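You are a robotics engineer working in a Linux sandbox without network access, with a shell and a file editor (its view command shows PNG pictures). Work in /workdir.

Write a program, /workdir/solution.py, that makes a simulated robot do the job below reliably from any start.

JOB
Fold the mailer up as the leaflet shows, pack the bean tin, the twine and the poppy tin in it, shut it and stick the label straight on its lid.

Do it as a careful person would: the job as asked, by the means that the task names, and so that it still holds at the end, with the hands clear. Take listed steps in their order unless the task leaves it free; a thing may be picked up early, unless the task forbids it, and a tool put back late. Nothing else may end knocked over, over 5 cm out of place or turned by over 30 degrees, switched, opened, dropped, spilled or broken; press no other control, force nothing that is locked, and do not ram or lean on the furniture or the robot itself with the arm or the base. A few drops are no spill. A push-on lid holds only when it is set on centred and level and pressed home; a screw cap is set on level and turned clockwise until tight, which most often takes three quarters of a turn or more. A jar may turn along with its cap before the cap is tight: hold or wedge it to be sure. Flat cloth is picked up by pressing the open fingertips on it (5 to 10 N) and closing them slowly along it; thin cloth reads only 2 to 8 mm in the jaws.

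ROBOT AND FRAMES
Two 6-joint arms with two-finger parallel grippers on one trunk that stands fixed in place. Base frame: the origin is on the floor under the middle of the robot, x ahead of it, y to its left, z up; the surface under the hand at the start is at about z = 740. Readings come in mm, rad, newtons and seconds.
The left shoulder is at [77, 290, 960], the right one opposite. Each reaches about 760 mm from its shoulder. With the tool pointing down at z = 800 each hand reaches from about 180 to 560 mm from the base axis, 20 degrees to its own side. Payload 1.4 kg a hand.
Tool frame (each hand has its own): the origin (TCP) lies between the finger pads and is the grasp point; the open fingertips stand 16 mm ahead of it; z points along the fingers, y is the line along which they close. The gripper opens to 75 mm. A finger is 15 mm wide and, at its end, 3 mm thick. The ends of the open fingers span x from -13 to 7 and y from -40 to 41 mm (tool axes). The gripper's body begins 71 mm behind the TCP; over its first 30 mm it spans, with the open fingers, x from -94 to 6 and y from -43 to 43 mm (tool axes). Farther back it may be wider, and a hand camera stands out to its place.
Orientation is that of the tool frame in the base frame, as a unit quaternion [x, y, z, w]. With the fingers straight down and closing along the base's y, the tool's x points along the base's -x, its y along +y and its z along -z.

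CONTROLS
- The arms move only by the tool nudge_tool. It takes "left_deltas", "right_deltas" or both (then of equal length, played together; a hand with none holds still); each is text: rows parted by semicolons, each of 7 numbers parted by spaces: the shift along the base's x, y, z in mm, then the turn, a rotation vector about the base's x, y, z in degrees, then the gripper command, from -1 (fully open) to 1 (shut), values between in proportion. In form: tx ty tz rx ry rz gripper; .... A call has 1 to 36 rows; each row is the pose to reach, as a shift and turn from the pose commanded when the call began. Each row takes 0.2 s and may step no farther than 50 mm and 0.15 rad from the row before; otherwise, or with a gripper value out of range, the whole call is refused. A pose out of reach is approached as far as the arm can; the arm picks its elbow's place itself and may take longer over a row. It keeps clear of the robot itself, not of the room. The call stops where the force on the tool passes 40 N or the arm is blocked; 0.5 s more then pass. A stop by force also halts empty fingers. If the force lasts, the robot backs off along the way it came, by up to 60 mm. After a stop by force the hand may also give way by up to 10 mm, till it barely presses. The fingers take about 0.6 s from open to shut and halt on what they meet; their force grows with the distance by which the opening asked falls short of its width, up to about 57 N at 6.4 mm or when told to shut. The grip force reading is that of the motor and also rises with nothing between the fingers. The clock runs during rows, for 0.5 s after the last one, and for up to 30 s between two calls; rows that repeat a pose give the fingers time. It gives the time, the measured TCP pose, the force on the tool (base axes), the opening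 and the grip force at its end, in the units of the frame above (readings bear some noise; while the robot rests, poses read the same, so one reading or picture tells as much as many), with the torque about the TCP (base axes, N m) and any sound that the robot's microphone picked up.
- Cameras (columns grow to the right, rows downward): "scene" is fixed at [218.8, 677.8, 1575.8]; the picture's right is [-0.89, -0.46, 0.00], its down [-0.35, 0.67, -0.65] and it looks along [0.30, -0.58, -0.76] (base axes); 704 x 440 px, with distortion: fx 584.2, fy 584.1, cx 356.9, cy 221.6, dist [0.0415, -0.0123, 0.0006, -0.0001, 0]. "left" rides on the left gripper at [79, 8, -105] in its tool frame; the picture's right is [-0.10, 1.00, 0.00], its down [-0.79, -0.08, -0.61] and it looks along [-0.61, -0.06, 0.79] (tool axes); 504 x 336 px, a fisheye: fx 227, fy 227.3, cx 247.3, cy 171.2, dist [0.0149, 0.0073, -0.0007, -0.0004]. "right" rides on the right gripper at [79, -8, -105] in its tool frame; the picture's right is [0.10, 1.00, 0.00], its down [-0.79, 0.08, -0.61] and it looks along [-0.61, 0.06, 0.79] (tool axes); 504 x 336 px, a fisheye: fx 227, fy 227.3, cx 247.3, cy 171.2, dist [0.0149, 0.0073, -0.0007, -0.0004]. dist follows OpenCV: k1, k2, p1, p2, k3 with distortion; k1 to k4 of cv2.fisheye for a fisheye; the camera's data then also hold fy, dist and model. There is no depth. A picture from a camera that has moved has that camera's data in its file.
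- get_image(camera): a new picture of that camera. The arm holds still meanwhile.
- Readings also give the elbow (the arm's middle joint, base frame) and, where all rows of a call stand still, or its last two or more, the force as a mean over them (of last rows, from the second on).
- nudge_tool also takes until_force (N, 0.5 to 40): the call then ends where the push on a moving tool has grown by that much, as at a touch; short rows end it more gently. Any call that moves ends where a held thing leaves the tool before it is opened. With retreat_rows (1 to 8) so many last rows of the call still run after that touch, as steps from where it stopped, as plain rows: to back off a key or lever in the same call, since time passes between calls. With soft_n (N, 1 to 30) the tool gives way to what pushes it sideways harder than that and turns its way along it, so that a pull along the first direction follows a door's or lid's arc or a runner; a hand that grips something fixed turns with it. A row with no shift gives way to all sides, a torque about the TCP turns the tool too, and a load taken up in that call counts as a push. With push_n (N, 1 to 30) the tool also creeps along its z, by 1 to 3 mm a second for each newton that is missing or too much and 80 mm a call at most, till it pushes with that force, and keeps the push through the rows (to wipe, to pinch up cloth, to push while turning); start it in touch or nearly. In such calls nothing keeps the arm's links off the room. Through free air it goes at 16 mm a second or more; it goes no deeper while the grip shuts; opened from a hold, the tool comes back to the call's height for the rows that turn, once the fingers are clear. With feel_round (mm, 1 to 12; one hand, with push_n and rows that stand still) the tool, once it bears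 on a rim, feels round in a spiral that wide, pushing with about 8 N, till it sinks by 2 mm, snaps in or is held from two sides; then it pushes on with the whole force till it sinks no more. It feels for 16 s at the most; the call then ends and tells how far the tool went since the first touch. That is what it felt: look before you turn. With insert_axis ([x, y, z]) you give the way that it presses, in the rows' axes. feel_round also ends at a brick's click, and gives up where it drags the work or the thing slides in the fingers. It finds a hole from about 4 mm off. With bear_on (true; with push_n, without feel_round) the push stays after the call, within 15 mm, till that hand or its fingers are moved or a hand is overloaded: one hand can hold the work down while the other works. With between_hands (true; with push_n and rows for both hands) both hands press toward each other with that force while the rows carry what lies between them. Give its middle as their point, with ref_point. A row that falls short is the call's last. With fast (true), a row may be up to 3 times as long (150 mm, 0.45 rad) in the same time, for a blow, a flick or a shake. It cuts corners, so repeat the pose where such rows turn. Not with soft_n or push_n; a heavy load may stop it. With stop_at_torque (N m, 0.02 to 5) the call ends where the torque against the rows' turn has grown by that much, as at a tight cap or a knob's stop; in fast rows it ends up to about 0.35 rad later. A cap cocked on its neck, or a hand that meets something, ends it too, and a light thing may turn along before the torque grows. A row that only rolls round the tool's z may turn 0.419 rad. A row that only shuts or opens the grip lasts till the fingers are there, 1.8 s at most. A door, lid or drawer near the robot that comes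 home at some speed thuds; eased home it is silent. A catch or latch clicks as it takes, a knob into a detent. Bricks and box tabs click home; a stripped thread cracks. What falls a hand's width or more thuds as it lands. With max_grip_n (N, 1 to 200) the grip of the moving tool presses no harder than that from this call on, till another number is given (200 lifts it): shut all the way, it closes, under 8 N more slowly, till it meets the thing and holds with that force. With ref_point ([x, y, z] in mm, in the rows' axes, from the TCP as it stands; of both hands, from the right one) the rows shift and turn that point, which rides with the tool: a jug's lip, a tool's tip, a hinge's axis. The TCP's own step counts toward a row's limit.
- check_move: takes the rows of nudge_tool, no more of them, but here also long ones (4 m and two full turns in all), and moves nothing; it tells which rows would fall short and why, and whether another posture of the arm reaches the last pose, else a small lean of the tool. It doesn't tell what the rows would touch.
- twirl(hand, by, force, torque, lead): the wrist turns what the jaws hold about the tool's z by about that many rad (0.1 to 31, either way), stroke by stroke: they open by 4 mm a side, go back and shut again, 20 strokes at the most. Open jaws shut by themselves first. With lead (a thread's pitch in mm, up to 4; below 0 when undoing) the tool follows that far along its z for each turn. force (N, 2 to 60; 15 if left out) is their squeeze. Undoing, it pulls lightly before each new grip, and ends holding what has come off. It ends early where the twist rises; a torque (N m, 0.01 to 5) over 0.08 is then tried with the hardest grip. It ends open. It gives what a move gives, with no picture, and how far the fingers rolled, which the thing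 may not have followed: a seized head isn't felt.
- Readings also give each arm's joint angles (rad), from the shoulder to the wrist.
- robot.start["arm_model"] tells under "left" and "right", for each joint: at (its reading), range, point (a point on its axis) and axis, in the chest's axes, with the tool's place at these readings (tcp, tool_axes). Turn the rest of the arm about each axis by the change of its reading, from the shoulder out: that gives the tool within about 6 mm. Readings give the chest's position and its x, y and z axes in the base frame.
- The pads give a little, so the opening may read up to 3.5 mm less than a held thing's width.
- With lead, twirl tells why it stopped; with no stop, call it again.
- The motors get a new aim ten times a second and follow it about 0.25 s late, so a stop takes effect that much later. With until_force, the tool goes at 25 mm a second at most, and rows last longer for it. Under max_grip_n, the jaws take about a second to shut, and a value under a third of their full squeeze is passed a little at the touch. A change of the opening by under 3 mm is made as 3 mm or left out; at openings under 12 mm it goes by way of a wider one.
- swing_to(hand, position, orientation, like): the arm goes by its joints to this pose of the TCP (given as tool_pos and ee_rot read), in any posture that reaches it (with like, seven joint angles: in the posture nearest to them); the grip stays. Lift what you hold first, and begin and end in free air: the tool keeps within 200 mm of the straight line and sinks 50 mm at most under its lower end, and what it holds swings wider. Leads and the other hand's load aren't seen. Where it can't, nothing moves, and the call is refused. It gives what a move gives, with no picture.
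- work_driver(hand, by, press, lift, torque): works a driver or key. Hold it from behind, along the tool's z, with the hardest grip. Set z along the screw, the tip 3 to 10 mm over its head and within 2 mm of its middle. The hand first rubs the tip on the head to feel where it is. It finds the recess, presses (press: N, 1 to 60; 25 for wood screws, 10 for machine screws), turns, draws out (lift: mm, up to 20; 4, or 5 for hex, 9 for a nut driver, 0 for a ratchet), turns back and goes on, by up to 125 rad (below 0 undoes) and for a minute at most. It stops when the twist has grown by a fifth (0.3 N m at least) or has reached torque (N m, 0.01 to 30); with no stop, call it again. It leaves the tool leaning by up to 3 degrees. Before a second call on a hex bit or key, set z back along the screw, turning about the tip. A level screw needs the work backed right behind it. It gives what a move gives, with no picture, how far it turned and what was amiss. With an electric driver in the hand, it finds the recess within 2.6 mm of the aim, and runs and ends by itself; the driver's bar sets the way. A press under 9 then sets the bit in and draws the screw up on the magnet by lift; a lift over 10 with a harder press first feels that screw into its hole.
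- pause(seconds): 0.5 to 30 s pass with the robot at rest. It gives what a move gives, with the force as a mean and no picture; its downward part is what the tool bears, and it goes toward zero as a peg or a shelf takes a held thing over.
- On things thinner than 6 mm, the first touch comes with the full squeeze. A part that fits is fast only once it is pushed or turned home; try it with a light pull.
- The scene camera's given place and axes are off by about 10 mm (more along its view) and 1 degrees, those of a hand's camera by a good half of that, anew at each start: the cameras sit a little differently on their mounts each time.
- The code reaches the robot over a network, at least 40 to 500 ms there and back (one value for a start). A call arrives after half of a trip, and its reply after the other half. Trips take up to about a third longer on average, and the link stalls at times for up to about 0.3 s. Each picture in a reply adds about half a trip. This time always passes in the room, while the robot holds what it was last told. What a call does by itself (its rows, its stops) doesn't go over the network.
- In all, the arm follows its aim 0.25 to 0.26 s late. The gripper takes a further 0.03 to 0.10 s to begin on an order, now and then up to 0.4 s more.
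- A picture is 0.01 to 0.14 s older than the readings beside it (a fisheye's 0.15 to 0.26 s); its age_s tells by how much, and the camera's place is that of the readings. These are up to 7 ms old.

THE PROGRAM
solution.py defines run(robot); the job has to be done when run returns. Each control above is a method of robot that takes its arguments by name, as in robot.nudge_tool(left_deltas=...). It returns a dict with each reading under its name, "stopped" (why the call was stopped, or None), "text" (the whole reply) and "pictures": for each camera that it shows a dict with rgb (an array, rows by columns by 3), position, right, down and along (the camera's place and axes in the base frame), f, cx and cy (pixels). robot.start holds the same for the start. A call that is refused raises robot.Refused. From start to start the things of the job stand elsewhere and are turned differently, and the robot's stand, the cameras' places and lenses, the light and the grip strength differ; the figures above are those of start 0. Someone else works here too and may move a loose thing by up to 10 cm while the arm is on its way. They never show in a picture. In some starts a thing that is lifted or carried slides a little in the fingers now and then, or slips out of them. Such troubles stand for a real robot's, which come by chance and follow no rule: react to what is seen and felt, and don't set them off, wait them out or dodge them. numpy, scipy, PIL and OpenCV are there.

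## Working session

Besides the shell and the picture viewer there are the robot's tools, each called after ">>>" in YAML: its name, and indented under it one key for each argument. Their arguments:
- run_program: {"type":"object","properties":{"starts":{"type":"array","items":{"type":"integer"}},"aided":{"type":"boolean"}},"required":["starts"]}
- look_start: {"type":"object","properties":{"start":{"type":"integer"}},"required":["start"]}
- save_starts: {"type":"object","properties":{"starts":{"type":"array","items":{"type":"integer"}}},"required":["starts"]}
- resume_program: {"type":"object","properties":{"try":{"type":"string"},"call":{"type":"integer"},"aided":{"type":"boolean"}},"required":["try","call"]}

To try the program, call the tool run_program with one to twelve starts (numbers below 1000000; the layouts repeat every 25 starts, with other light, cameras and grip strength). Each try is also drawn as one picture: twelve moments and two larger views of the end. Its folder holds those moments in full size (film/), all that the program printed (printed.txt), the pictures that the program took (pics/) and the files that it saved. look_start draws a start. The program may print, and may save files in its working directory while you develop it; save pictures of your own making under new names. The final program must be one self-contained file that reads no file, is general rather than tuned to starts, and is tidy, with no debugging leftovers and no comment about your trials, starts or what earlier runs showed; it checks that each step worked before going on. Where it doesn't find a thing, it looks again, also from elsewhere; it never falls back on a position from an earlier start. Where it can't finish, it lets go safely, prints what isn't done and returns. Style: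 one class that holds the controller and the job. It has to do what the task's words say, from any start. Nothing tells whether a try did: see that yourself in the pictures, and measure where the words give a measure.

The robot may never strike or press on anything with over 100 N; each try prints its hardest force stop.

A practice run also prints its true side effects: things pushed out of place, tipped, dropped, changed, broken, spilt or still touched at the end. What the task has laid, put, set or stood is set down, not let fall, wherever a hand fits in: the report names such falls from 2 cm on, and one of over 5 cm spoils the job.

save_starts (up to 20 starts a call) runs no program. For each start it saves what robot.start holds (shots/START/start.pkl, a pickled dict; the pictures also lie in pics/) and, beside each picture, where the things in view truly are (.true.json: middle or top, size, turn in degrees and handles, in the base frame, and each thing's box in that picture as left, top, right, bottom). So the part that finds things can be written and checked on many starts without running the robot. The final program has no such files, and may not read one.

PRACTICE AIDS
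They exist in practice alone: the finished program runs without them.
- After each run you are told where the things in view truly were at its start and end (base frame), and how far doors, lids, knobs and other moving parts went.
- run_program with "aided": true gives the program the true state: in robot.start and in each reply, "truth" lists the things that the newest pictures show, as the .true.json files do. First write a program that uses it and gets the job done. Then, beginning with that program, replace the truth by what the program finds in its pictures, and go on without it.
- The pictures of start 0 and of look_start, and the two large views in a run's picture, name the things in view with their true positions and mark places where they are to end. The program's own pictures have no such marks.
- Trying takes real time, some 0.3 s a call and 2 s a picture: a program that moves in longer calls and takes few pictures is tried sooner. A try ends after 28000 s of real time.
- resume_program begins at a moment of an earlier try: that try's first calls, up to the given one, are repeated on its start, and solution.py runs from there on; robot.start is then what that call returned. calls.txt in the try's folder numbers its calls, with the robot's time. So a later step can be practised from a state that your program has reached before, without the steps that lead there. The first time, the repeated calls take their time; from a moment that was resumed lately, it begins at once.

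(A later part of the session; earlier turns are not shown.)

View /workdir/pics/a.png

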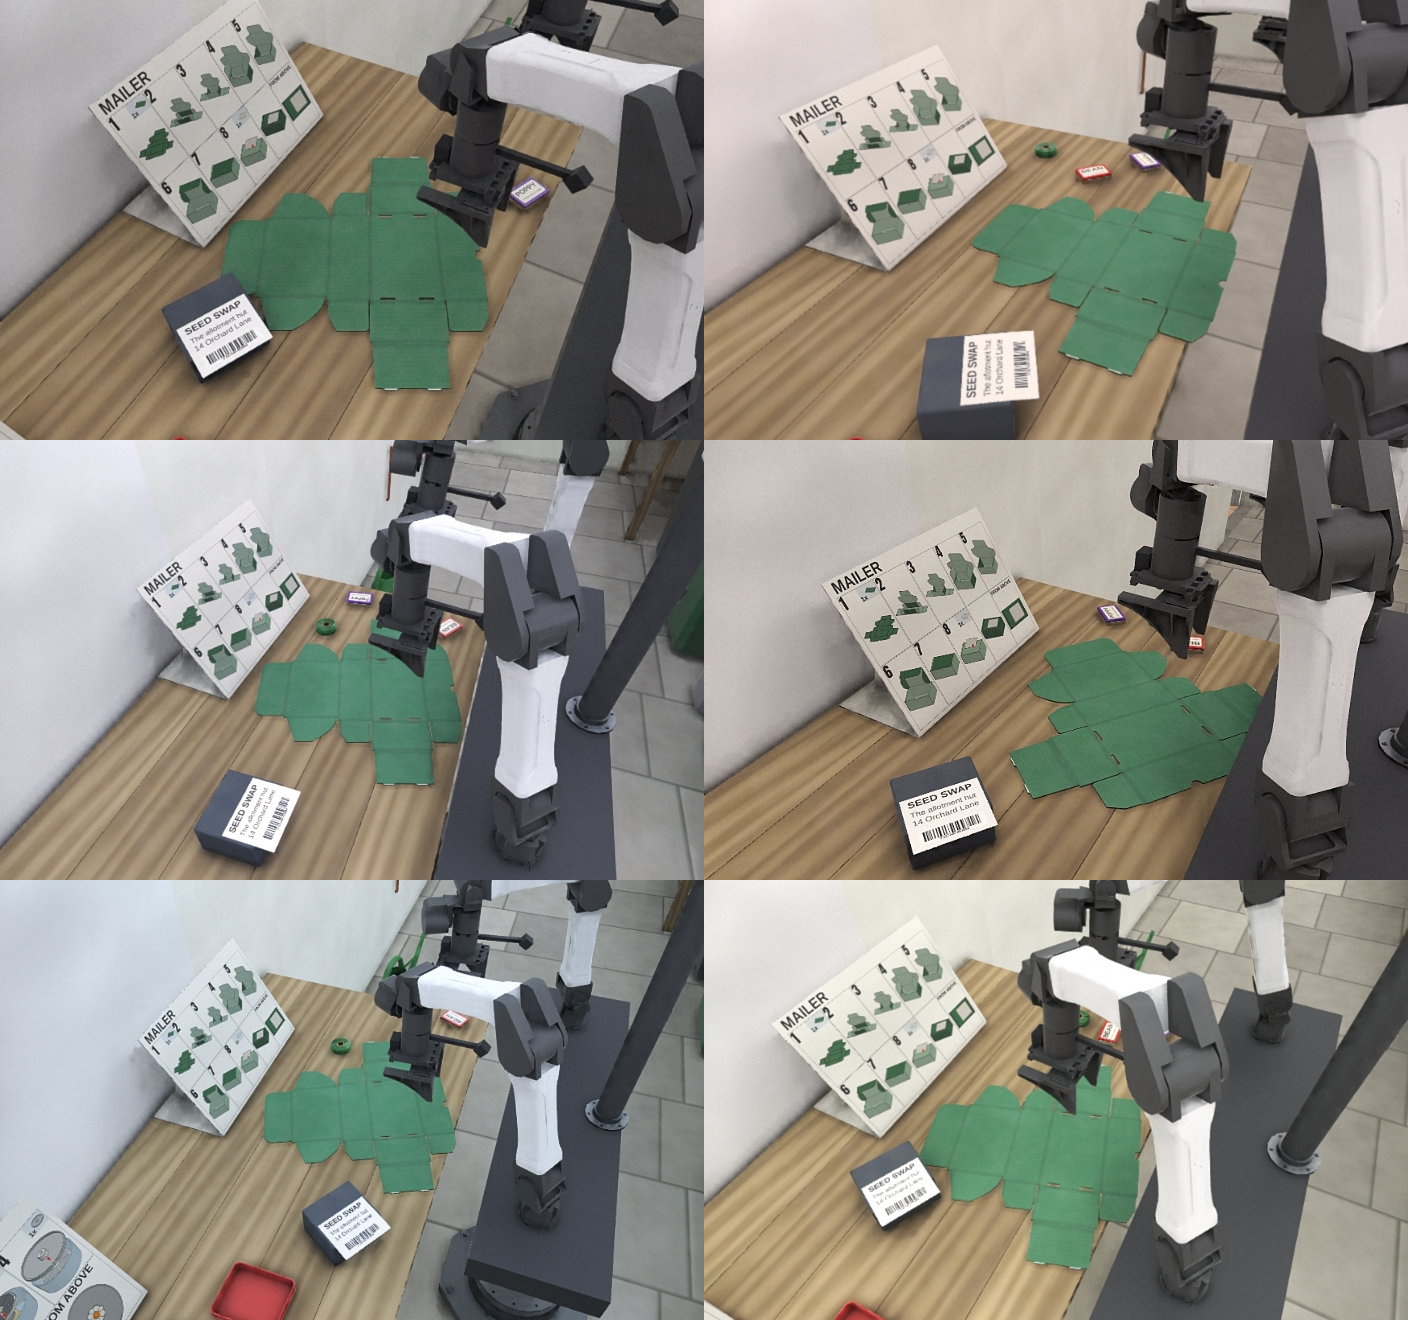

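View /workdir/pics/b.png

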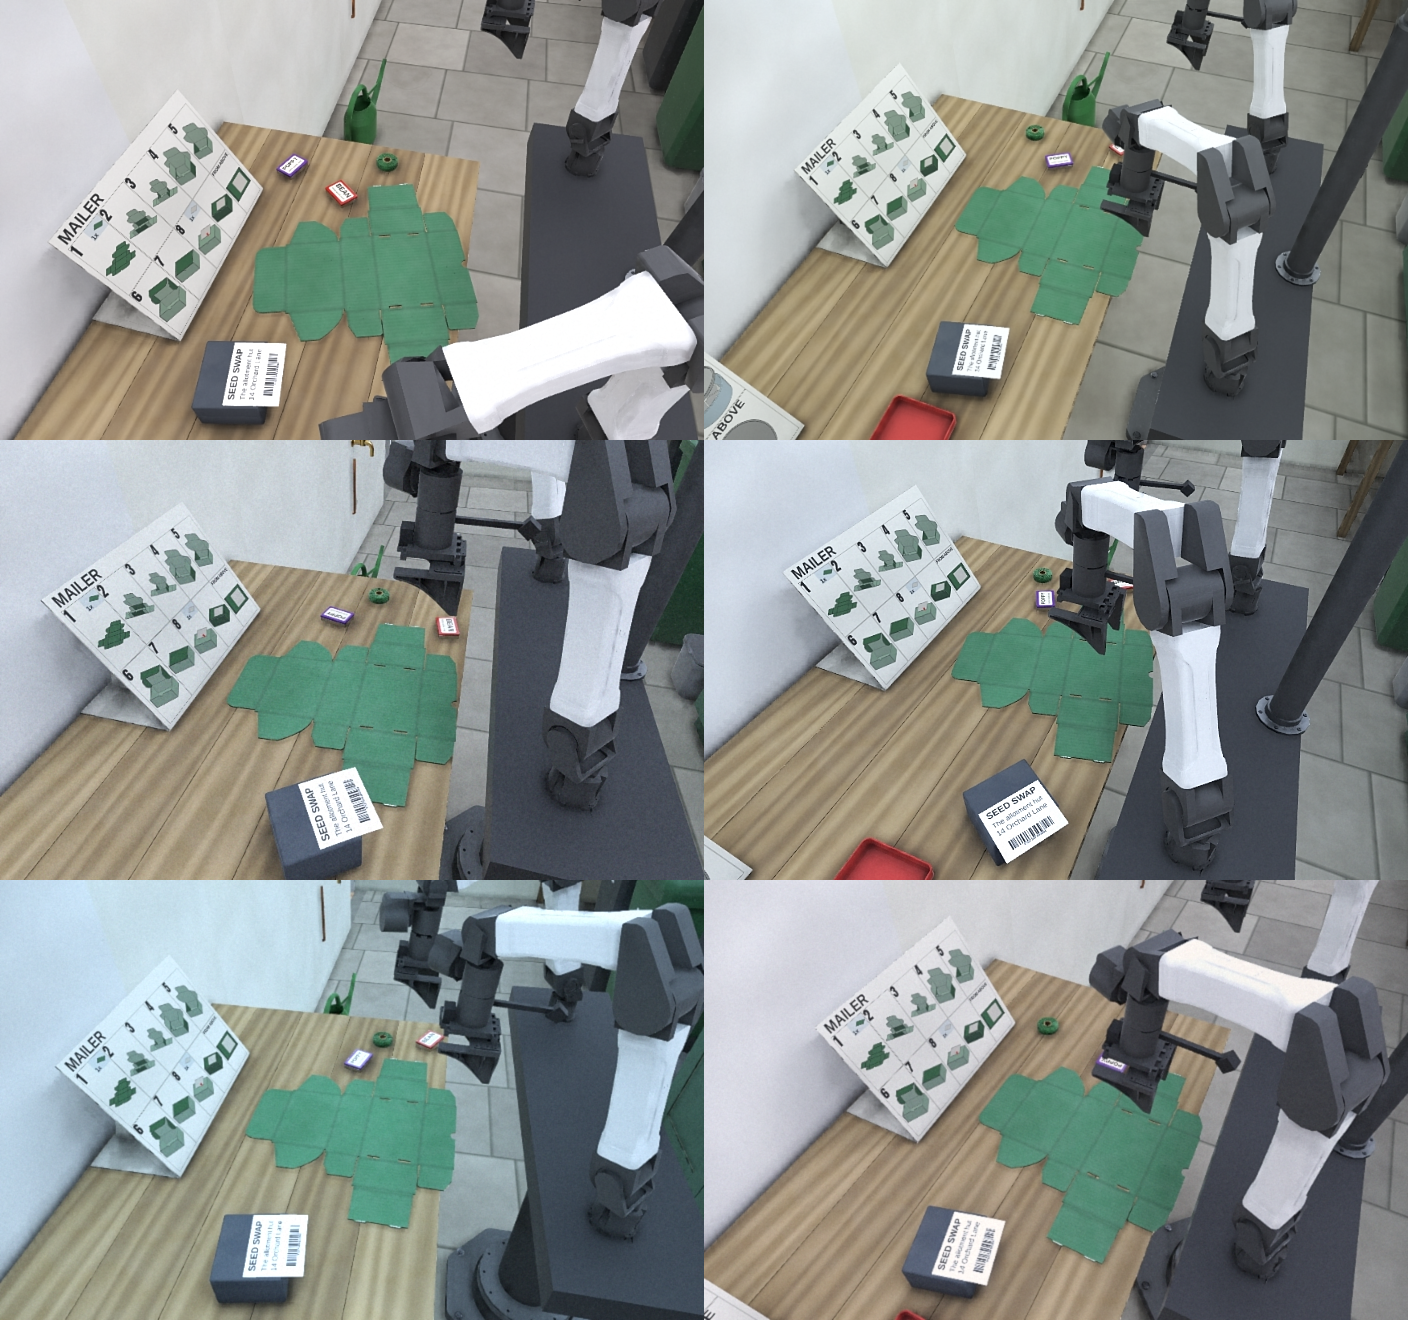

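View /workdir/pics/c.png

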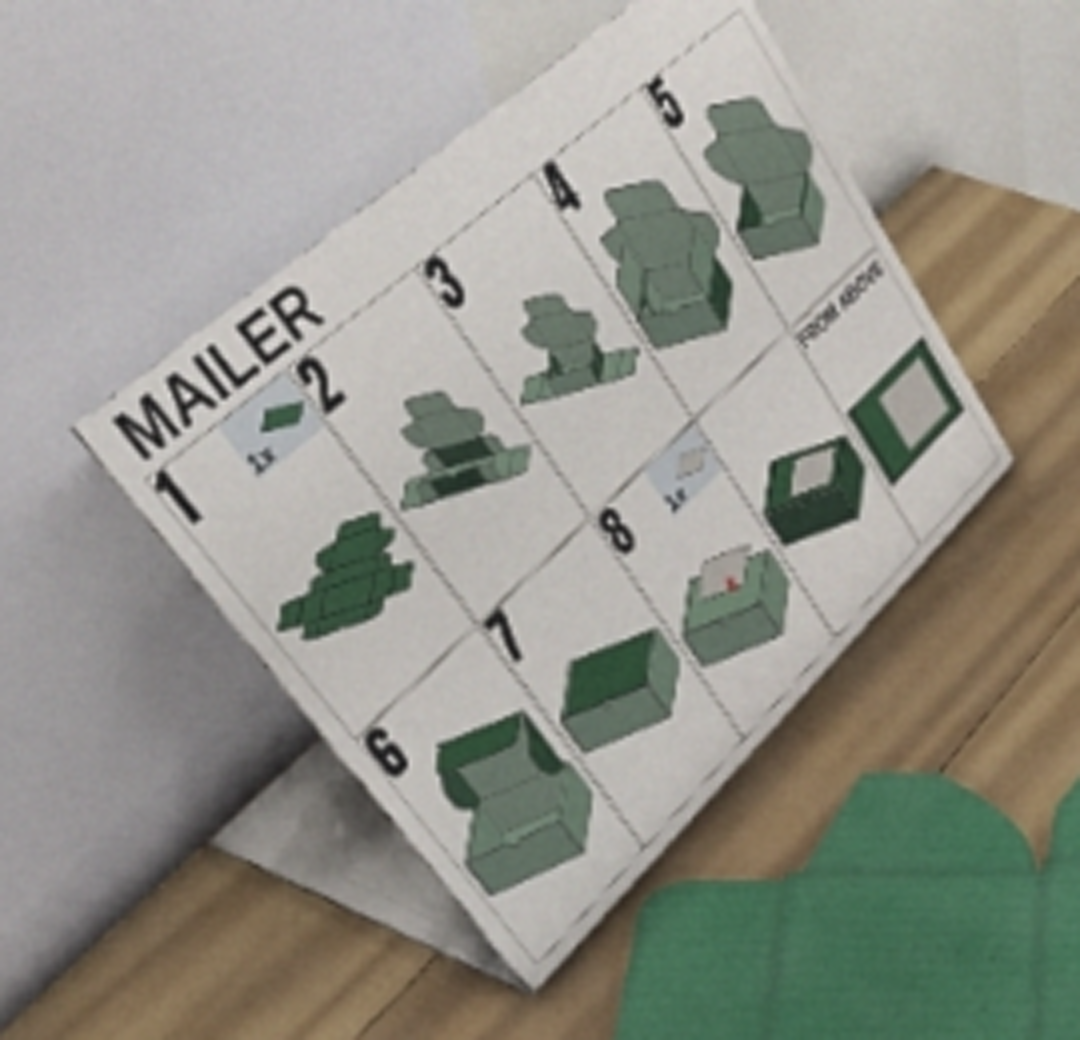

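```bash
mkdir -p /workdir/dev; cd /workdir; cat > dev/kin.py <<'EOF'
import numpy as np, pickle
from scipy.spatial.transform import Rotation as Rot
S=pickle.load(open('/workdir/shots/0/start.pkl','rb'))
class Arm:
    def __init__(s,m,chest):
        k=[0,1,3,4,5,6]
        s.at=np.array(m['at'])[k]; s.rng=np.array(m['range'])[k]
        s.pt=np.array(m['point'])[k]+chest; s.ax=np.array(m['axis'])[k]; s.ax/=np.linalg.norm(s.ax,axis=1)[:,None]
        s.tcp=np.array(m['tcp'])+chest; s.R0=Rot.from_matrix(np.array(m['tool_axes']).T).as_matrix()
    def fk(s,q,full=False):
        R=np.eye(3); t=np.zeros(3); P=[];A=[]
        for i in range(6):
            P.append(R@s.pt[i]+t); A.append(R@s.ax[i])
            Ri=Rot.from_rotvec(s.ax[i]*(q[i]-s.at[i])).as_matrix()
            t=R@(s.pt[i]-Ri@s.pt[i])+t; R=R@Ri
        p=R@s.tcp+t; Rt=R@s.R0
        if full: return p,Rt,np.array(P),np.array(A)
        return p,Rt
    def ik(s,p,R,q0=None,it=60):
        q=s.at.copy() if q0 is None else np.array(q0,float)
        for _ in range(it):
            pp,RR,P,A=s.fk(q,True)
            e=np.r_[(p-pp)/300,Rot.from_matrix(R@RR.T).as_rotvec()]
            if np.abs(e).max()<1e-4: break
            J=np.vstack([np.cross(A,pp-P).T/300,A.T])
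            dq=J.T@np.linalg.solve(J@J.T+1e-3*np.eye(6),e)
            dq*=min(1,0.4/np.abs(dq).max())
            q=np.clip(q+dq,s.rng[:,0],s.rng[:,1])
        return q,np.linalg.norm(e[:3])*300,np.degrees(np.linalg.norm(e[3:]))
ARM={h:Arm(S['arm_model'][h],np.array(S['chest position'])) for h in('left','right')}
if __name__=='__main__':
    np.set_printoptions(precision=1,suppress=True)
    for h in ARM:
        a=ARM[h]
        print(a.fk(np.array([0,0,1.57,0,1.57,0]),True))
        print(a.fk(np.array([0,0,1.57,1.4,1.57,0]),True))
EOF
python3 dev/kin.py
cat > solution.py <<'EOF'
import numpy as np, json, time, os
from scipy.spatial.transform import Rotation as Rot
def run(robot):
    print(os.getcwd(), os.listdir('.'))
    print([a for a in dir(robot) if not a.startswith('_')])
    r=robot.start
    seen={}
    def note(r):
        for t in r.get('truth',[]): seen[t['name']]=t
    note(r)
    cmd={h:(np.array(r[h+'_tool_pos']),Rot.from_quat(r[h+'_ee_rot'])) for h in('left','right')}
    def go(h,p,R,g=-1,**kw):
        p0,R0=cmd[h]; d=np.array(p)-p0; rv=(R*R0.inv()).as_rotvec()
        n=int(max(np.linalg.norm(d)/40,np.linalg.norm(rv)/0.13))+1
        rows=';'.join(' '.join('%.2f'%v for v in [*(d*k/n),*np.degrees(rv*k/n),g]) for k in range(1,n+1))
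        t=time.time()
        r=robot.nudge_tool(**{h+'_deltas':rows},**kw)
        cmd[h]=(np.array(p,float),R)
        print(h,p,r[h+'_tool_pos'],r['stopped'],list(r['pictures']),round(time.time()-t,2))
        note(r)
        return r
    down=Rot.from_quat([0,1,0,0])
    r=go('left',[300,380,1000],down); print(r['text'])
    r=go('right',[300,-380,1000],down)
    r=robot.get_image(camera='scene'); note(r); print(r['text'])
    tilt=lambda a:Rot.from_euler('y',a,degrees=True)*down
    r=go('right',[420,-20,1000],tilt(20))
    r=go('right',[350,-20,950],tilt(35))
    r=go('right',[560,-100,1000],tilt(-30))
    r=go('right',[640,-100,950],tilt(-30))
    r=go('right',[300,-380,1000],down)
    r=go('left',[400,100,900],tilt(35))
    r=go('left',[400,100,900],tilt(35),g=1)
    r=go('left',[450,380,900],tilt(0),g=0)
    for n,t in seen.items(): print(t)
EOF
```

```text
(array([ 565.5,  299.8, 1240.5]), array([[ 0.,  0.,  1.],
       [-0.,  1., -0.],
       [-1., -0.,  0.]]), array([[  60.2,  300. ,  919.1],
       [  80.2,  299.9,  960. ],
       [  80.2,  299.9, 1224. ],
       [ 325.1,  300. , 1284.2],
       [ 399.1,  300. , 1323.8],
       [ 434.4,  300. , 1284.3]]), array([[ 0.,  0., -1.],
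       [ 0.,  1.,  0.],
       [ 0.,  1., -0.],
       [ 0.,  1., -0.],
       [-0.,  0.,  1.],
       [-1.,  0., -0.]]))
(array([ 322.8,  299.8, 1039.9]), array([[-1. ,  0. ,  0.2],
       [ 0. ,  1. , -0. ],
       [-0.2, -0. , -1. ]]), array([[  60.2,  300. ,  919.1],
       [  80.2,  299.9,  960. ],
       [  80.2,  299.9, 1224. ],
       [ 325.1,  300. , 1284.2],
       [ 376.7,  300. , 1218. ],
       [ 343.8,  300. , 1176.5]]), array([[ 0. ,  0. , -1. ],
       [ 0. ,  1. ,  0. ],
       [ 0. ,  1. , -0. ],
       [ 0. ,  1. , -0. ],
       [ 1. , -0. ,  0.2],
       [-0.2,  0. ,  1. ]]))
(array([ 565.5, -299.9, 1240.5]), array([[ 0., -0.,  1.],
       [-0.,  1.,  0.],
       [-1., -0.,  0.]]), array([[  60.2, -300. ,  919.1],
       [  80.2, -300. ,  960. ],
       [  80.2, -300. , 1224. ],
       [ 325.2, -300. , 1284.2],
       [ 399.2, -300. , 1323.8],
       [ 434.5, -300. , 1284.3]]), array([[ 0.,  0.,  1.],
       [ 0.,  1.,  0.],
       [ 0.,  1., -0.],
       [ 0.,  1.,  0.],
       [ 0., -0., -1.],
       [ 1.,  0.,  0.]]))
(array([ 322.9, -299.9, 1039.9]), array([[-1. , -0. ,  0.2],
       [ 0. ,  1. ,  0. ],
       [-0.2,  0. , -1. ]]), array([[  60.2, -300. ,  919.1],
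       [  80.2, -300. ,  960. ],
       [  80.2, -300. , 1224. ],
       [ 325.2, -300. , 1284.2],
       [ 376.8, -300. , 1218. ],
       [ 343.8, -300. , 1176.5]]), array([[ 0. ,  0. ,  1. ],
       [ 0. ,  1. ,  0. ],
       [ 0. ,  1. , -0. ],
       [ 0. ,  1. ,  0. ],
       [-1. ,  0. , -0.2],
       [ 0.2,  0. , -1. ]]))
```

>>> run_program:
  starts: [0]
  aided: true

```text
start 0: the program ran to its end; ended at 20 s after 11 calls; force stops 0; side effects: none; picture: runs/002_start0/film.png
truly, at the start (base frame, mm): mailer middle [453.0, 92.0, 741.0], turned -62.0 degrees; bean tin middle [424.0, -198.0, 748.0], turned 145.0 degrees; mailer inside top [456.0, 94.0, 743.0], turned -62.0 degrees; twine middle [483.0, -294.0, 749.0], turned -147.0 degrees; poppy tin middle [308.0, -147.0, 748.0], turned -114.0 degrees; label middle [602.0, 398.0, 815.0], turned -117.0 degrees; mailer left front ear middle [309.0, 154.0, 741.0], turned to -0.0 degrees (shut 90.0, open 0.0); mailer front wall middle [367.0, 46.0, 741.0], turned to 0.0 degrees (shut 90.0, open 0.0); mailer left outer wall middle [389.0, 211.0, 741.0], turned to 0.0 degrees (shut 90.0, open 0.0); mailer left wall top middle [370.0, 246.0, 741.0], turned to 0.0 degrees (shut 90.0, open 0.0); mailer left inner wall middle [351.0, 281.0, 741.0], turned to 0.0 degrees (shut 90.0, open 0.0); mailer left back ear middle [480.0, 246.0, 741.0], turned to 0.0 degrees (shut 90.0, open 0.0); mailer right front ear middle [426.0, -62.0, 741.0], turned to -0.0 degrees (shut 90.0, open 0.0); mailer back wall middle [539.0, 139.0, 741.0], turned to -0.0 degrees (shut 90.0, open 0.0); mailer right outer wall middle [517.0, -27.0, 741.0], turned to 0.0 degrees (shut 90.0, open 0.0); mailer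 right wall top middle [536.0, -62.0, 741.0], turned to 0.0 degrees (shut 90.0, open 0.0)
truly, at the end (base frame, mm): mailer middle [453.0, 92.0, 741.0], turned -62.0 degrees; bean tin middle [424.0, -198.0, 748.0], turned 145.0 degrees; mailer inside top [456.0, 94.0, 743.0], turned -62.0 degrees; twine middle [483.0, -294.0, 749.0], turned -147.0 degrees; poppy tin middle [308.0, -147.0, 748.0], turned -114.0 degrees; label middle [602.0, 398.0, 815.0], turned -117.0 degrees; scrap tray middle [525.0, 590.0, 752.0], turned -90.0 degrees; new foam ring middle [365.0, 700.0, 754.0], turned 0.0 degrees; mailer left inner wall middle [351.0, 281.0, 741.0], turned to 0.0 degrees (shut 90.0, open 0.0); label feeder middle [636.0, 381.0, 777.0], turned -117.0 degrees; mailer left wall top middle [370.0, 246.0, 741.0], turned to 0.0 degrees (shut 90.0, open 0.0); mailer left back ear middle [480.0, 246.0, 741.0], turned to 0.0 degrees (shut 90.0, open 0.0); clogged foam ring middle [625.0, 710.0, 754.0], turned 0.0 degrees; mailer left lid wing middle [570.0, 285.0, 741.0], turned to 0.0 degrees (shut 90.0, open 0.0); mailer left outer wall middle [389.0, 211.0, 741.0], turned to 0.0 degrees (shut 90.0, open 0.0); cat fountain bowl middle [495.0, 850.0, 789.0], turned -90.0 degrees
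truly, parts that move: mailer left front ear turns from 90 (shut) to 0 (open) degrees: -0 at the start, -0 to -0 on the way, -0 at the end; mailer front wall turns from 90 (shut) to 0 (open) degrees: 0 at the start, 0 to 0 on the way, 0 at the end; mailer left outer wall turns from 90 (shut) to 0 (open) degrees: 0 at the start, 0 to 0 on the way, 0 at the end; mailer left wall top turns from 90 (shut) to 0 (open) degrees: 0 at the start, 0 to 0 on the way, 0 at the end; mailer left inner wall turns from 90 (shut) to 0 (open) degrees: 0 at the start, 0 to 0 on the way, 0 at the end; mailer left back ear turns from 90 (shut) to 0 (open) degrees: 0 at the start, 0 to 0 on the way, 0 at the end; mailer right front ear turns from 90 (shut) to 0 (open) degrees: -0 at the start, -0 to -0 on the way, -0 at the end; mailer back wall turns from 90 (shut) to 0 (open) degrees: -0 at the start, -0 to -0 on the way, -0 at the end
'centre': [351.0, 281.0, 741.0], 'handles': [[338.0, 306.0, 741.0]], 'moves': 'turns', 'axis': [0.88, 0.48, 0.0], 'pivot': [368.0, 249.0, 741.0], 'now': 0.0, 'shut_open': [90.0, 0.0]}
{'name': 'mailer left back ear', 'centre': [480.0, 246.0, 741.0], 'handles': [[466.0, 263.0, 741.0]], 'moves': 'turns', 'axis': [0.88, 0.48, 0.0], 'pivot': [495.0, 223.0, 741.0], 'now': 0.0, 'shut_open': [90.0, 0.0]}
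{'name': 'mailer right front ear', 'centre': [426.0, -62.0, 741.0], 'handles': [[440.0, -79.0, 741.0]], 'moves': 'turns', 'axis': [-0.88, -0.48, 0.0], 'pivot': [411.0, -38.0, 741.0], 'now': -0.0, 'shut_open': [90.0, 0.0]}
{'name': 'mailer back wall', 'centre': [539.0, 139.0, 741.0], 'moves': 'turns', 'axis': [0.48, -0.88, 0.0], 'pivot': [507.0, 121.0, 741.0], 'now': -0.0, 'shut_open': [90.0, 0.0]}
{'name': 'mailer right outer wall', 'centre': [517.0, -27.0, 741.0], 'moves': 'turns', 'axis': [-0.88, -0.48, 0.0], 'pivot': [499.0, 6.0, 741.0], 'now': 0.0, 'shut_open': [90.0, 0.0]}
{'name': 'mailer right wall top', 'centre': [536.0, -62.0, 741.0], 'moves': 'turns', 'axis': [-0.88, -0.48, 0.0], 'pivot': [534.0, -59.0, 741.0], 'now': 0.0, 'shut_open': [90.0, 0.0]}
{'name': 'mailer left lid wing', 'centre': [570.0, 285.0, 741.0], 'handles': [[567.0, 316.0, 741.0]], 'moves': 'turns', 'axis': [0.88, 0.48, 0.0], 'pivot': [581.0, 260.0, 741.0], 'now': 0.0, 'shut_open': [90.0, 0.0]}
{'name': 'scrap tray', 'centre': [525.0, 590.0, 752.0], 'size': [110.0, 130.0, 25.0], 'yaw': -90.0, 'tilt': 0, 'foot_top_z': [740.0, 765.0]}
{'name': 'label feeder', 'centre': [636.0, 381.0, 777.0], 'size': [120.0, 118.0, 75.0], 'yaw': -117.0, 'tilt': 0, 'foot_top_z': [740.0, 815.0]}
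{'name': 'new foam ring', 'centre': [365.0, 700.0, 754.0], 'size': [58.0, 58.0, 28.0], 'yaw': 0.0, 'tilt': 0, 'foot_top_z': [740.0, 768.0]}
{'name': 'mailer right inner wall', 'centre': [554.0, -96.0, 741.0], 'handles': [[568.0, -121.0, 741.0]], 'moves': 'turns', 'axis': [-0.88, -0.48, 0.0], 'pivot': [537.0, -64.0, 741.0], 'now': 0.0, 'shut_open': [90.0, 0.0]}
{'name': 'mailer lid', 'centre': [624.0, 185.0, 741.0], 'moves': 'turns', 'axis': [0.48, -0.88, 0.0], 'pivot': [571.0, 156.0, 741.0], 'now': -0.0, 'shut_open': [90.0, 0.0]}
{'name': 'clogged foam ring', 'centre': [625.0, 710.0, 754.0], 'size': [58.0, 58.0, 28.0], 'yaw': 0.0, 'tilt': 0, 'foot_top_z': [740.0, 768.0]}
{'name': 'cat fountain bowl', 'centre': [495.0, 850.0, 789.0], 'size': [170.0, 170.0, 99.0], 'yaw': -90.0, 'tilt': 0, 'foot_top_z': [740.0, 839.0]}
```

```bash
cd /workdir; ls -R runs | head -70; head -c 5000 runs/002_start0/printed.txt; cat runs/002_start0/calls.txt | cut -c1-200
```

```text
runs:
002_start0

runs/002_start0:
calls.txt
film
film.png
pics
printed.txt
solution.py

runs/002_start0/film:
00_0s.png
01_0s.png
02_4s.png
03_4s.png
04_4s.png
05_10s.png
06_10s.png
07_16s.png
08_16s.png
09_16s.png
10_20s.png
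11_20s.png

runs/002_start0/pics:
000_left.json
000_left.png
000_right.json
000_right.png
000_scene.json
000_scene.png
003_scene.json
003_scene.png
/workdir/runs/002_start0 ['.link', 'solution.py', 'printed.txt', 'pics']
['Refused', 'start']
left [300, 380, 1000] [301.2, 375.8, 997.6] None [] 1.17
time: 2.1
left_tool_pos: [301.2, 375.8, 997.6]
left_ee_rot: [-0.017, 1.0, -0.002, 0.005]
left_force: [-3.4, -1.1, -4.4]
left_moment: [-0.09, -0.09, 0.08]
left_opening: 74.9
left_grip_force: 0.1
left_joint angles: [-0.269, 0.082, 0.0, 1.669, 1.382, 1.566, -0.232]
left_elbow: [99.9, 311.1, 1222.9]
right_tool_pos: [296.6, -150.4, 1023.1]
right_ee_rot: [-0.005, 1.0, 0.007, -0.003]
right_force: [0.4, 0.2, 0.1]
right_moment: [-0.01, 0.03, -0.01]
right_opening: 74.9
right_grip_force: 0.0
right_joint angles: [0.483, 0.188, 0.0, 1.447, 1.504, 1.557, 0.473]
right_elbow: [121.2, -268.0, 1218.9]
left joints allow a turn about the tool's z of: [1.745, -2.443]
chest position: [0.2, 0.0, 960.0]
chest axes: [[1.0, 0.0, 0.0], [0.0, 1.0, 0.0], [0.0, 0.0, 1.0]]
right [300, -380, 1000] [294.8, -377.4, 1004.0] None [] 1.09
taken
right [420, -20, 1000] [341.3, -254.7, 996.4] None [] 0.86
right [350, -20, 950] [273.2, -255.9, 953.1] None [] 0.69
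right [560, -100, 1000] [476.1, -330.2, 987.1] None [] 1.28
right [640, -100, 950] [552.9, -333.2, 943.2] None [] 0.94
right [300, -380, 1000] [227.6, -607.6, 999.3] None [] 1.61
left [400, 100, 900] [348.4, 255.4, 950.3] None [] 0.83
left [400, 100, 900] [347.4, 254.1, 952.8] None [] 0.92
left [450, 380, 900] [387.5, 526.7, 955.9] None [] 1.22
{'name': 'mailer', 'centre': [453.0, 92.0, 741.0], 'size': [196.0, 123.0, 3.0], 'yaw': -62.0, 'tilt': 0, 'foot_top_z': [740.0, 743.0]}
{'name': 'bean tin', 'centre': [424.0, -198.0, 748.0], 'size': [70.0, 48.0, 16.0], 'yaw': 145.0, 'tilt': 0, 'foot_top_z': [740.0, 756.0]}
{'name': 'mailer inside', 'top': [456.0, 94.0, 743.0], 'size': [152.0, 96.0], 'yaw': -62.0}
{'name': 'twine', 'centre': [483.0, -294.0, 749.0], 'size': [54.0, 54.0, 18.0], 'yaw': -147.0, 'tilt': 0, 'foot_top_z': [740.0, 758.0]}
{'name': 'poppy tin', 'centre': [308.0, -147.0, 748.0], 'size': [70.0, 48.0, 16.0], 'yaw': -114.0, 'tilt': 0, 'foot_top_z': [740.0, 756.0]}
{'name': 'label', 'centre': [602.0, 398.0, 815.0], 'size': [110.0, 91.0, 0.0], 'yaw': -117.0, 'tilt': 0, 'foot_top_z': [814.0, 816.0]}
{'name': 'mailer left front ear', 'centre': [309.0, 154.0, 741.0], 'handles': [[303.0, 175.0, 741.0]], 'moves': 'turns', 'axis': [0.88, 0.48, 0.0], 'pivot': [321.0, 129.0, 741.0], 'now': -0.0, 'shut_open': [90.0, 0.0]}
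{'name': 'mailer front wall', 'centre': [367.0, 46.0, 741.0], 'moves': 'turns', 'axis': [-0.48, 0.88, 0.0], 'pivot': [399.0, 63.0, 741.0], 'now': 0.0, 'shut_open': [90.0, 0.0]}
{'name': 'mailer left outer wall', 'centre': [389.0, 211.0, 741.0], 'moves': 'turns', 'axis': [0.88, 0.48, 0.0], 'pivot': [406.0, 179.0, 741.0], 'now': 0.0, 'shut_open': [90.0, 0.0]}
{'name': 'mailer left wall top', 'centre': [370.0, 246.0, 741.0], 'moves': 'turns', 'axis': [0.88, 0.48, 0.0], 'pivot': [371.0, 243.0, 741.0], 'now': 0.0, 'shut_open': [90.0, 0.0]}
{'name': 'mailer left inner wall', 'centre': [351.0, 281.0, 741.0], 'handles': [[338.0, 306.0, 741.0]], 'moves': 'turns', 'axis': [0.88, 0.48, 0.0], 'pivot': [368.0, 249.0, 741.0], 'now': 0.0, 'shut_open': [90.0, 0.0]}
{'name': 'mailer left back ear', 'centre': [480.0, 246.0, 741.0], 'handles': [[466.0, 263.0, 741.0]], 'moves': 'turns', 'axis': [0.88, 0.48, 0.0], 'pivot': [495.0, 223.0, 741.0], 'now': 0.0, 'shut_open': [90.0, 0.0]}
{'name': 'mailer right front ear', 'centre': [426.0, -62.0, 741.0], 'handles': [[440.0, -79.0, 741.0]], 'moves': 'turns', 'axis': [-0.88, -0.48, 0.0], 'pivot': [411.0, -38.0, 741.0], 'now': -0.0, 'shut_open': [90.0, 0.0]}
{'name': 'mailer back wall', 'centre': [539.0, 139.0, 741.0], 'moves': 'turns', 'axis': [0.48, -0.88, 0.0], 'pivot': [507.0, 121.0, 741.0], 'now': -0.0, 'shut_open': [90.0, 0.0]}
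{'name': 'mailer right outer wall', 'centre': [517.0, -27.0, 741.0], 'moves': 'turns', 'axis': [-0.88, -0.48, 0.0], 'pivot': [499.0, 6.0, 741.0], 'now': 0.0, 'shut_open': [90.0, 0.0]}
{'name': 'mailer right wall top', 'centre': [536.0, -62.0, 741.0], 'moves': 'turns', 'axis': [-0.88, -0.48, 0.0], 'pivot': [534.0, -59.0, 741.0], 'now': 0.0, 'shut_open': [90.0, 0.0]}
{'name': 'mailer left lid wing', 'centre': [570.0, 285.0, 741.0], 'handles': [[567.0, 316.0, 741.0]], 'moves': 'turns', 'axis': [0.88, 0.48, 0.0], 'pivot': [581.0, 260.0, 741.0], 'now': 0.0, 'shut_open': [90.0, 0.0]}
{'name': 'scrap tray', 'centre': [525.0, 590.0, 752.0], 'size': [110.0, 130.0, 25.0], 'yaw': -90.0, 'tilt': 0, 'foot_top_z': [740.0, 765.0]}
{'name': 'label feeder', 'centre': [636.0, 381.0, 777.0], 'size': [120.0, 118.0, 75.0], 'yaw': -117.0, 'tilt': 0, 'foot_top_z': [740.0, 815.0]}
{'name': 'new foam ring', 'centre': [365.0, 700.0, 754.0], 'size': [58.0, 58.0, 28.0], 'yaw': 0.0, 'tilt': 0, 'foot_top_z': [740.0, 768.0]}
{'name': 'mailer right inner wall', 'centre': [554.0, -96.0, 741.0], 'handles': [[568.0, -121.0, 741.0]], 'moves': 'turns', 'axis': [-0.88, -0.48, 0.0], 'pivot': [537.0, -64.0, 741.01 2.1 s nudge_tool
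2 4.0 s nudge_tool
3 4.3 s get_image
4 6.0 s nudge_tool
5 7.4 s nudge_tool
6 10.0 s nudge_tool
7 11.3 s nudge_tool
8 14.6 s nudge_tool
9 16.1 s nudge_tool
10 17.5 s nudge_tool
11 19.9 s nudge_tool
```

View /workdir/runs/002_start0/film.png

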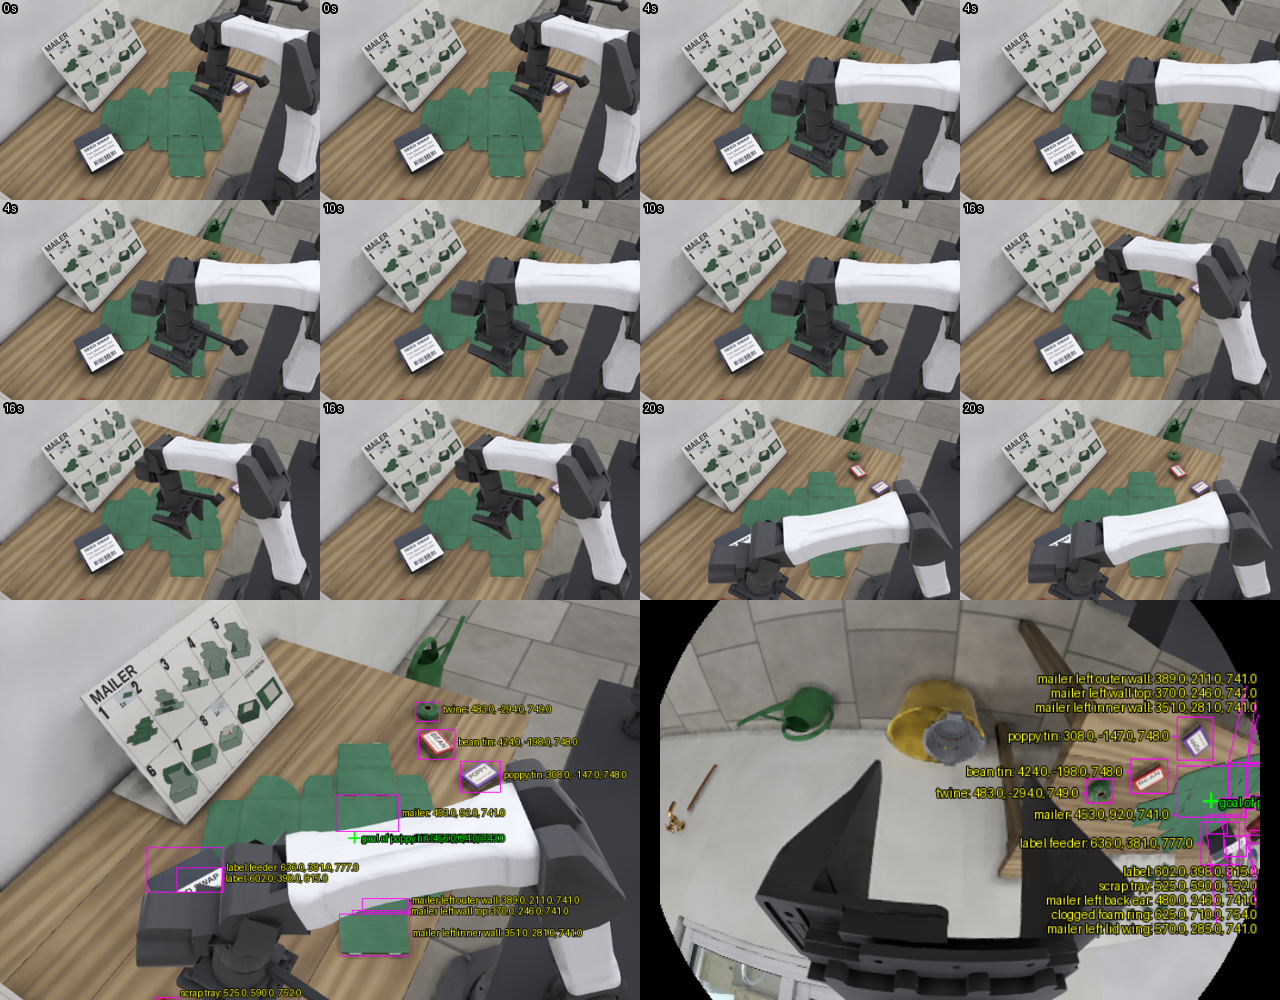

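```bash
cd /workdir; cat > dev/core.py <<'EOF'
import numpy as np, cv2, time, pickle, json
from scipy.spatial.transform import Rotation as Rot
np.set_printoptions(precision=1,suppress=True,linewidth=160)
HANDS=('left','right')
SIDE={'left':1,'right':-1}
QLO=np.array([-2.583,-1.536,0.035,-1.536,0.035,-2.059]); QHI=np.array([3.019,2.059,3.054,1.536,3.107,2.059])
def unit(v):
    v=np.asarray(v,float); return v/np.linalg.norm(v)
def rv(v): return Rot.from_rotvec(v).as_matrix()
def rx(a): c,s=np.cos(a),np.sin(a); return np.array([[1,0,0],[0,c,-s],[0,s,c]])
def ry(a): c,s=np.cos(a),np.sin(a); return np.array([[c,0,s],[0,1,0],[-s,0,c]])
def rz(a): c,s=np.cos(a),np.sin(a); return np.array([[c,-s,0],[s,c,0],[0,0,1]])
def logr(R): return Rot.from_matrix(R).as_rotvec()
D=np.radians
TOOL0=np.array([[0,0,1.],[0,1,0],[-1,0,0]])
L1=264.; L2=np.hypot(245,60); A2=np.arctan2(60,245); L3=74.; L4=166.4; OFF=44.
def fk(h,q,full=False):
    s=SIDE[h]; R1=rz(-s*q[0]); p1=np.array([60.2,300.*s,960]); p2=p1+R1@[20,0,0]
    R2=R1@ry(q[1]); p3=p2+R2@[0,0,L1]
    R3=R2@ry(q[2]-np.pi/2); p4=p3+R3@[245,0,60]
    R4=R3@ry(q[3]); w=p4+R4@[L3,0,0]
    R5=R4@rz(s*(q[4]-np.pi/2)); R=R5@rx(-s*q[5])@TOOL0
    p=w+R@[OFF,0,L4]
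    if full: return p,R,np.array([p1,p2,p3,p4,w,w]),np.array([[0,0,-s],R1[:,1],R1[:,1],R1[:,1],s*R4[:,2],-s*R5[:,0]])
    return p,R
def ik(h,p,R):
    """joint angles and margin to the limits (rad; below 0: out of reach)"""
    s=SIDE[h]; w=p-R@[OFF,0,L4]-[60.2,300.*s,960]
    yaw=np.arctan2(w[1],w[0]); Rl=rz(-yaw)@R; z=Rl[:,2]
    b=np.arcsin(np.clip(z[1],-1,1)); phi=np.arctan2(-z[2],z[0])
    M=(ry(phi)@rz(b)).T@Rl@TOOL0.T; roll=np.arctan2(M[2,1],M[1,1])
    r=np.hypot(w[0],w[1])-20-L3*np.cos(phi); hh=w[2]+L3*np.sin(phi); d=np.hypot(r,hh)
    c=(d*d-L1*L1-L2*L2)/(2*L1*L2); over=(L1+L2-d)/100
    e=np.arccos(np.clip(c,-1,1))
    q2=np.arctan2(r,hh)-np.arctan2(L2*np.sin(e),L1+L2*np.cos(e)); q3=e+A2
    q=np.array([-s*yaw,q2,q3,phi-q2-q3+np.pi/2,np.pi/2+s*b,-s*roll])
    return q,min((q-QLO).min(),(QHI-q).min(),over)
def frame(z,y=None,x=None):
    z=unit(z)
    if y is not None:
        x=unit(np.cross(y,z)); y=np.cross(z,x)
    else:
        y=unit(np.cross(z,x)); x=np.cross(y,z)
    return np.column_stack([x,y,z])
CAMP={'left':np.array([79,8,-105.]),'right':np.array([79,-8,-105.])}
def camR(h):
    s=SIDE[h]; return frame([-0.607,-0.0615*s,0.792],x=[-0.1*s,0.995,0])
def project(pic,P,R=None,t=None):
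    if R is None: R=np.column_stack([pic['right'],pic['down'],pic['along']]); t=np.array(pic['position'])
    X=(np.asarray(P,float)-t)@R; k=pic['dist']
    if pic['model']=='fisheye':
        r=np.hypot(X[...,0],X[...,1])+1e-9; th=np.arctan2(r,X[...,2]); t2=th*th
        s=th*(1+t2*(k[0]+t2*(k[1]+t2*(k[2]+t2*k[3]))))/r; x=X[...,0]*s; y=X[...,1]*s
    else:
        z=np.maximum(X[...,2],1e-6); a=X[...,0]/z; b=X[...,1]/z; r2=np.minimum(a*a+b*b,2); s=1+r2*(k[0]+r2*(k[1]+r2*k[4]))
        x=a*s+2*k[2]*a*b+k[3]*(r2+2*a*a); y=b*s+k[2]*(r2+2*b*b)+2*k[3]*a*b
    return np.stack([pic['cx']+pic['f']*x,pic['cy']+pic['fy']*y],-1)
def rays(pic,uv):
    uv=np.asarray(uv,float); x=(uv[...,0]-pic['cx'])/pic['f']; y=(uv[...,1]-pic['cy'])/pic['fy']; k=pic['dist']
    if pic['model']=='fisheye':
        td=np.hypot(x,y)+1e-9; th=td.copy()
        for _ in range(6):
            t2=th*th; th=td/(1+t2*(k[0]+t2*(k[1]+t2*(k[2]+t2*k[3]))))
        s=np.sin(th)/td; return np.stack([x*s,y*s,np.cos(th)],-1)
    a,b=x.copy(),y.copy()
    for _ in range(6):
        r2=a*a+b*b; s=1+r2*(k[0]+r2*(k[1]+r2*k[4]))
        a,b=(x-2*k[2]*a*b-k[3]*(r2+2*a*a))/s,(y-k[2]*(r2+2*b*b)-2*k[3]*a*b)/s
    v=np.stack([a,b,np.ones_like(a)],-1); return v/np.linalg.norm(v,axis=-1,keepdims=True)
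def campose(pic):
    R=np.column_stack([pic['right'],pic['down'],pic['along']]); u,_,v=np.linalg.svd(R)
    return u@v,np.array(pic['position'],float)
def q6(r,h): return np.array(r[h+'_joint angles'])[[0,1,3,4,5,6]]
def pose(r,h): return np.array(r[h+'_tool_pos'],float),Rot.from_quat(r[h+'_ee_rot']).as_matrix()
class Dev:
    def __init__(s,robot):
        s.robot=robot; s.r=robot.start; s.log=[]; s.truth={}
        s.cmd={h:pose(s.r,h) for h in HANDS}; s.g={h:1-2*s.r[h+'_opening']/75 for h in HANDS}
        s.note(s.r)
    def note(s,r):
        for t in r.get('truth',[]): s.truth[t['name']]=t
    def pic(s,cam,tag=''):
        r=s.robot.get_image(camera=cam); s.note(r); p=r['pictures'][cam]
        s.log.append(dict(cam=cam,tag=tag,pic=p,r={k:v for k,v in s.r.items() if k not in('pictures',)},truth=r.get('truth'),cmd=dict(s.cmd)))
        return p
    def save(s): pickle.dump(s.log,open('log.pkl','wb'))
    def go(s,h,p,R=None,g=None,step=40,rstep=0.13,hold=0,**kw):
        p0,R0=s.cmd[h]; p=np.array(p,float); R=R0 if R is None else R
        if g is not None: s.g[h]=g
        d=p-p0; w=logr(R@R0.T)
        n=int(max(np.linalg.norm(d)/step,np.linalg.norm(w)/rstep))+1
        if n>36-hold:
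            s.go(h,p0+d/2,rv(w/2)@R0,g,step,rstep,**kw); return s.go(h,p,R,g,step,rstep,hold,**kw)
        m=min(ik(h,p0+d*k/n,rv(w*k/n)@R0)[1] for k in range(1,n+1))
        if m<0: print('unreachable',h,p,m)
        ks=list(range(1,n+1))+[n]*hold
        rows=';'.join(' '.join('%.2f'%v for v in [*(d*k/n),*np.degrees(w*k/n),np.clip(s.g[h],-1,1)]) for k in ks)
        s.r=s.robot.nudge_tool(**{h+'_deltas':rows},**kw); s.cmd[h]=(p,R)
        ex=[l for l in s.r['text'].split('\n') if not l.startswith(('time','left_','right_','chest','left joints','right joints'))]
        if ex or s.r['stopped']: print('   >>',s.r['stopped'],ex)
        return s.r
    def swing(s,h,p,R):
        q,m=ik(h,np.array(p,float),R)
        if m<0: print('unreachable',h,p,m); return None
        try: s.r=s.robot.swing_to(hand=h,position=[float(v) for v in p],orientation=[float(v) for v in Rot.from_matrix(R).as_quat()],like=[float(v) for v in np.insert(q,2,0)])
        except s.robot.Refused as e:
            print('refused',e); return None
        s.cmd[h]=(np.array(p,float),R); return s.r
    def err(s,h):
        p,R=pose(s.r,h); return p-s.cmd[h][0],np.degrees(logr(R@s.cmd[h][1].T))
def aim(h,p,tilt=0,roll=0,side=0):
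    """tool frame leaning outward by tilt, rolled by roll"""
    yaw=np.arctan2(p[1]-300*SIDE[h],p[0]-60)
    return rz(yaw)@ry(D(90-tilt))@rz(D(side))@rx(D(roll))@TOOL0
EOF
cat > dev/mk.sh <<'EOF'
#!/bin/bash
# usage: mk.sh part1.py part2.py ...
cd /workdir/dev; cat "$@" > ../solution.py; python3 -m py_compile ../solution.py && rm -rf ../__pycache__
EOF
chmod +x dev/mk.sh; cd dev; python3 -c "
from core import *
for s in range(3):
  S=pickle.load(open(f'../shots/{s}/start.pkl','rb'))
  for h in HANDS:
    q=q6(S,h); p,R=fk(h,q); p0,R0=pose(S,h); print(p-p0,np.degrees(logr(R@R0.T)),(ik(h,p0,R0)[0]-q)*1000)
    Rc,t=campose(S['pictures'][h]); print(np.round(R0.T@(t-p0),2).tolist(),np.round(R0.T@Rc,4).T.tolist(),S['pictures'][h]['f'],S['pictures'][h]['dist'],S['pictures'][h]['rgb'].shape)
"
cat > e2.py <<'EOF'
def run(robot):
    d=Dev(robot)
    d.go('left',[250,500,1000],aim('left',[250,500,1000]))
    d.go('right',[250,-450,1000],aim('right',[250,-450,1000]))
    d.pic('scene','clear')
    rng=np.random.default_rng(1)
    for h in HANDS:
        s=SIDE[h]
        L=[([400,100*s,900],0,0),([450,0,880],20,30*s),([450,0,880],20,-40*s),([560,150,900],20,0),([500,100,800],10,0),([380,100,800],0,40),([380,100,800],0,-40),([380,100,800],0,90),([380,100,800],0,-90),([420,50,800],30,0),([420,50,800],50,80),([420,50,800],50,-80),([330,150,800],-10,0),([480,-50,800],25,0),([580,170,810],35,0),([640,-50,950],40,0),([700,-30,950],50,0)]
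        for p,t,ro in L:
            R=aim(h,p,t,ro)
            if ik(h,np.array(p,float),R)[1]<0.03: print('skip',h,p,t,ro); continue
            d.go(h,p,R,hold=1); print(h,p,t,ro,*d.err(h),d.r[h+'_force'])
            d.pic(h)
        d.go(h,[400,200*s,950],aim(h,[400,200*s,950]))
        d.go(h,[250,480*s,1000],aim(h,[250,480*s,1000]))
    d.save()
    print(d.truth.get('mailer right lid wing'),[k for k in d.truth])
    print('\n'*40)
EOF
./mk.sh core.py e2.py
```

```text
[ 0.2  0.4 -0.2] [ 0.1 -0.   0.1] [ 0.6  0.2 -0.8  0.5 -1.7 -1.3]
[79.35, 7.8, -105.15] [[-0.0971, 0.9953, 0.0001], [-0.7871, -0.0768, -0.612], [-0.6091, -0.0595, 0.7908]] 227.0 [ 0.  0. -0. -0.] (336, 504, 3)
[ 0.4 -0.3  0.2] [-0.  -0.1  0. ] [ 0.7  0.2  0.9  0.4 -1.4  0.7]
[79.42, -8.04, -104.65] [[0.0975, 0.9952, 0.0016], [-0.7869, 0.0781, -0.6121], [-0.6093, 0.0584, 0.7907]] 227.0 [ 0.  0. -0. -0.] (336, 504, 3)
[ 0.5 -0.3  0. ] [-0.1 -0.2  0. ] [ 0.1  1.  -1.   3.3 -0.5  0.1]
[79.28, 7.92, -105.26] [[-0.0973, 0.9953, 0.0002], [-0.786, -0.0767, -0.6135], [-0.6105, -0.0599, 0.7897]] 227.0 [ 0.  0. -0. -0.] (336, 504, 3)
[ 0.1  0.3 -0.3] [0.1 0.1 0. ] [-0.9 -0.8 -0.6 -0.1  0.1 -0.9]
[78.64, -7.65, -104.42] [[0.0976, 0.9952, -0.0002], [-0.7863, 0.077, -0.613], [-0.61, 0.06, 0.7901]] 227.0 [ 0.  0. -0. -0.] (336, 504, 3)
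[ 0.1 -0.3 -0.1] [ 0.  -0.1 -0. ] [-0.8 -0.2  0.3  0.9 -1.  -0.7]
[79.53, 7.6, -105.16] [[-0.098, 0.9952, -0.0008], [-0.7862, -0.0779, -0.6131], [-0.6102, -0.0594, 0.79]] 227.0 [ 0.  0. -0. -0.] (336, 504, 3)
[-0.1 -0.1 -0.2] [-0.   0.1 -0.1] [ 0.2 -0.9 -0.1 -0.5 -0.6 -0.8]
[79.08, -8.17, -104.34] [[0.0955, 0.9954, 0.0004], [-0.7863, 0.0757, -0.6131], [-0.6104, 0.0582, 0.79]] 227.0 [ 0.  0. -0. -0.] (336, 504, 3)
```

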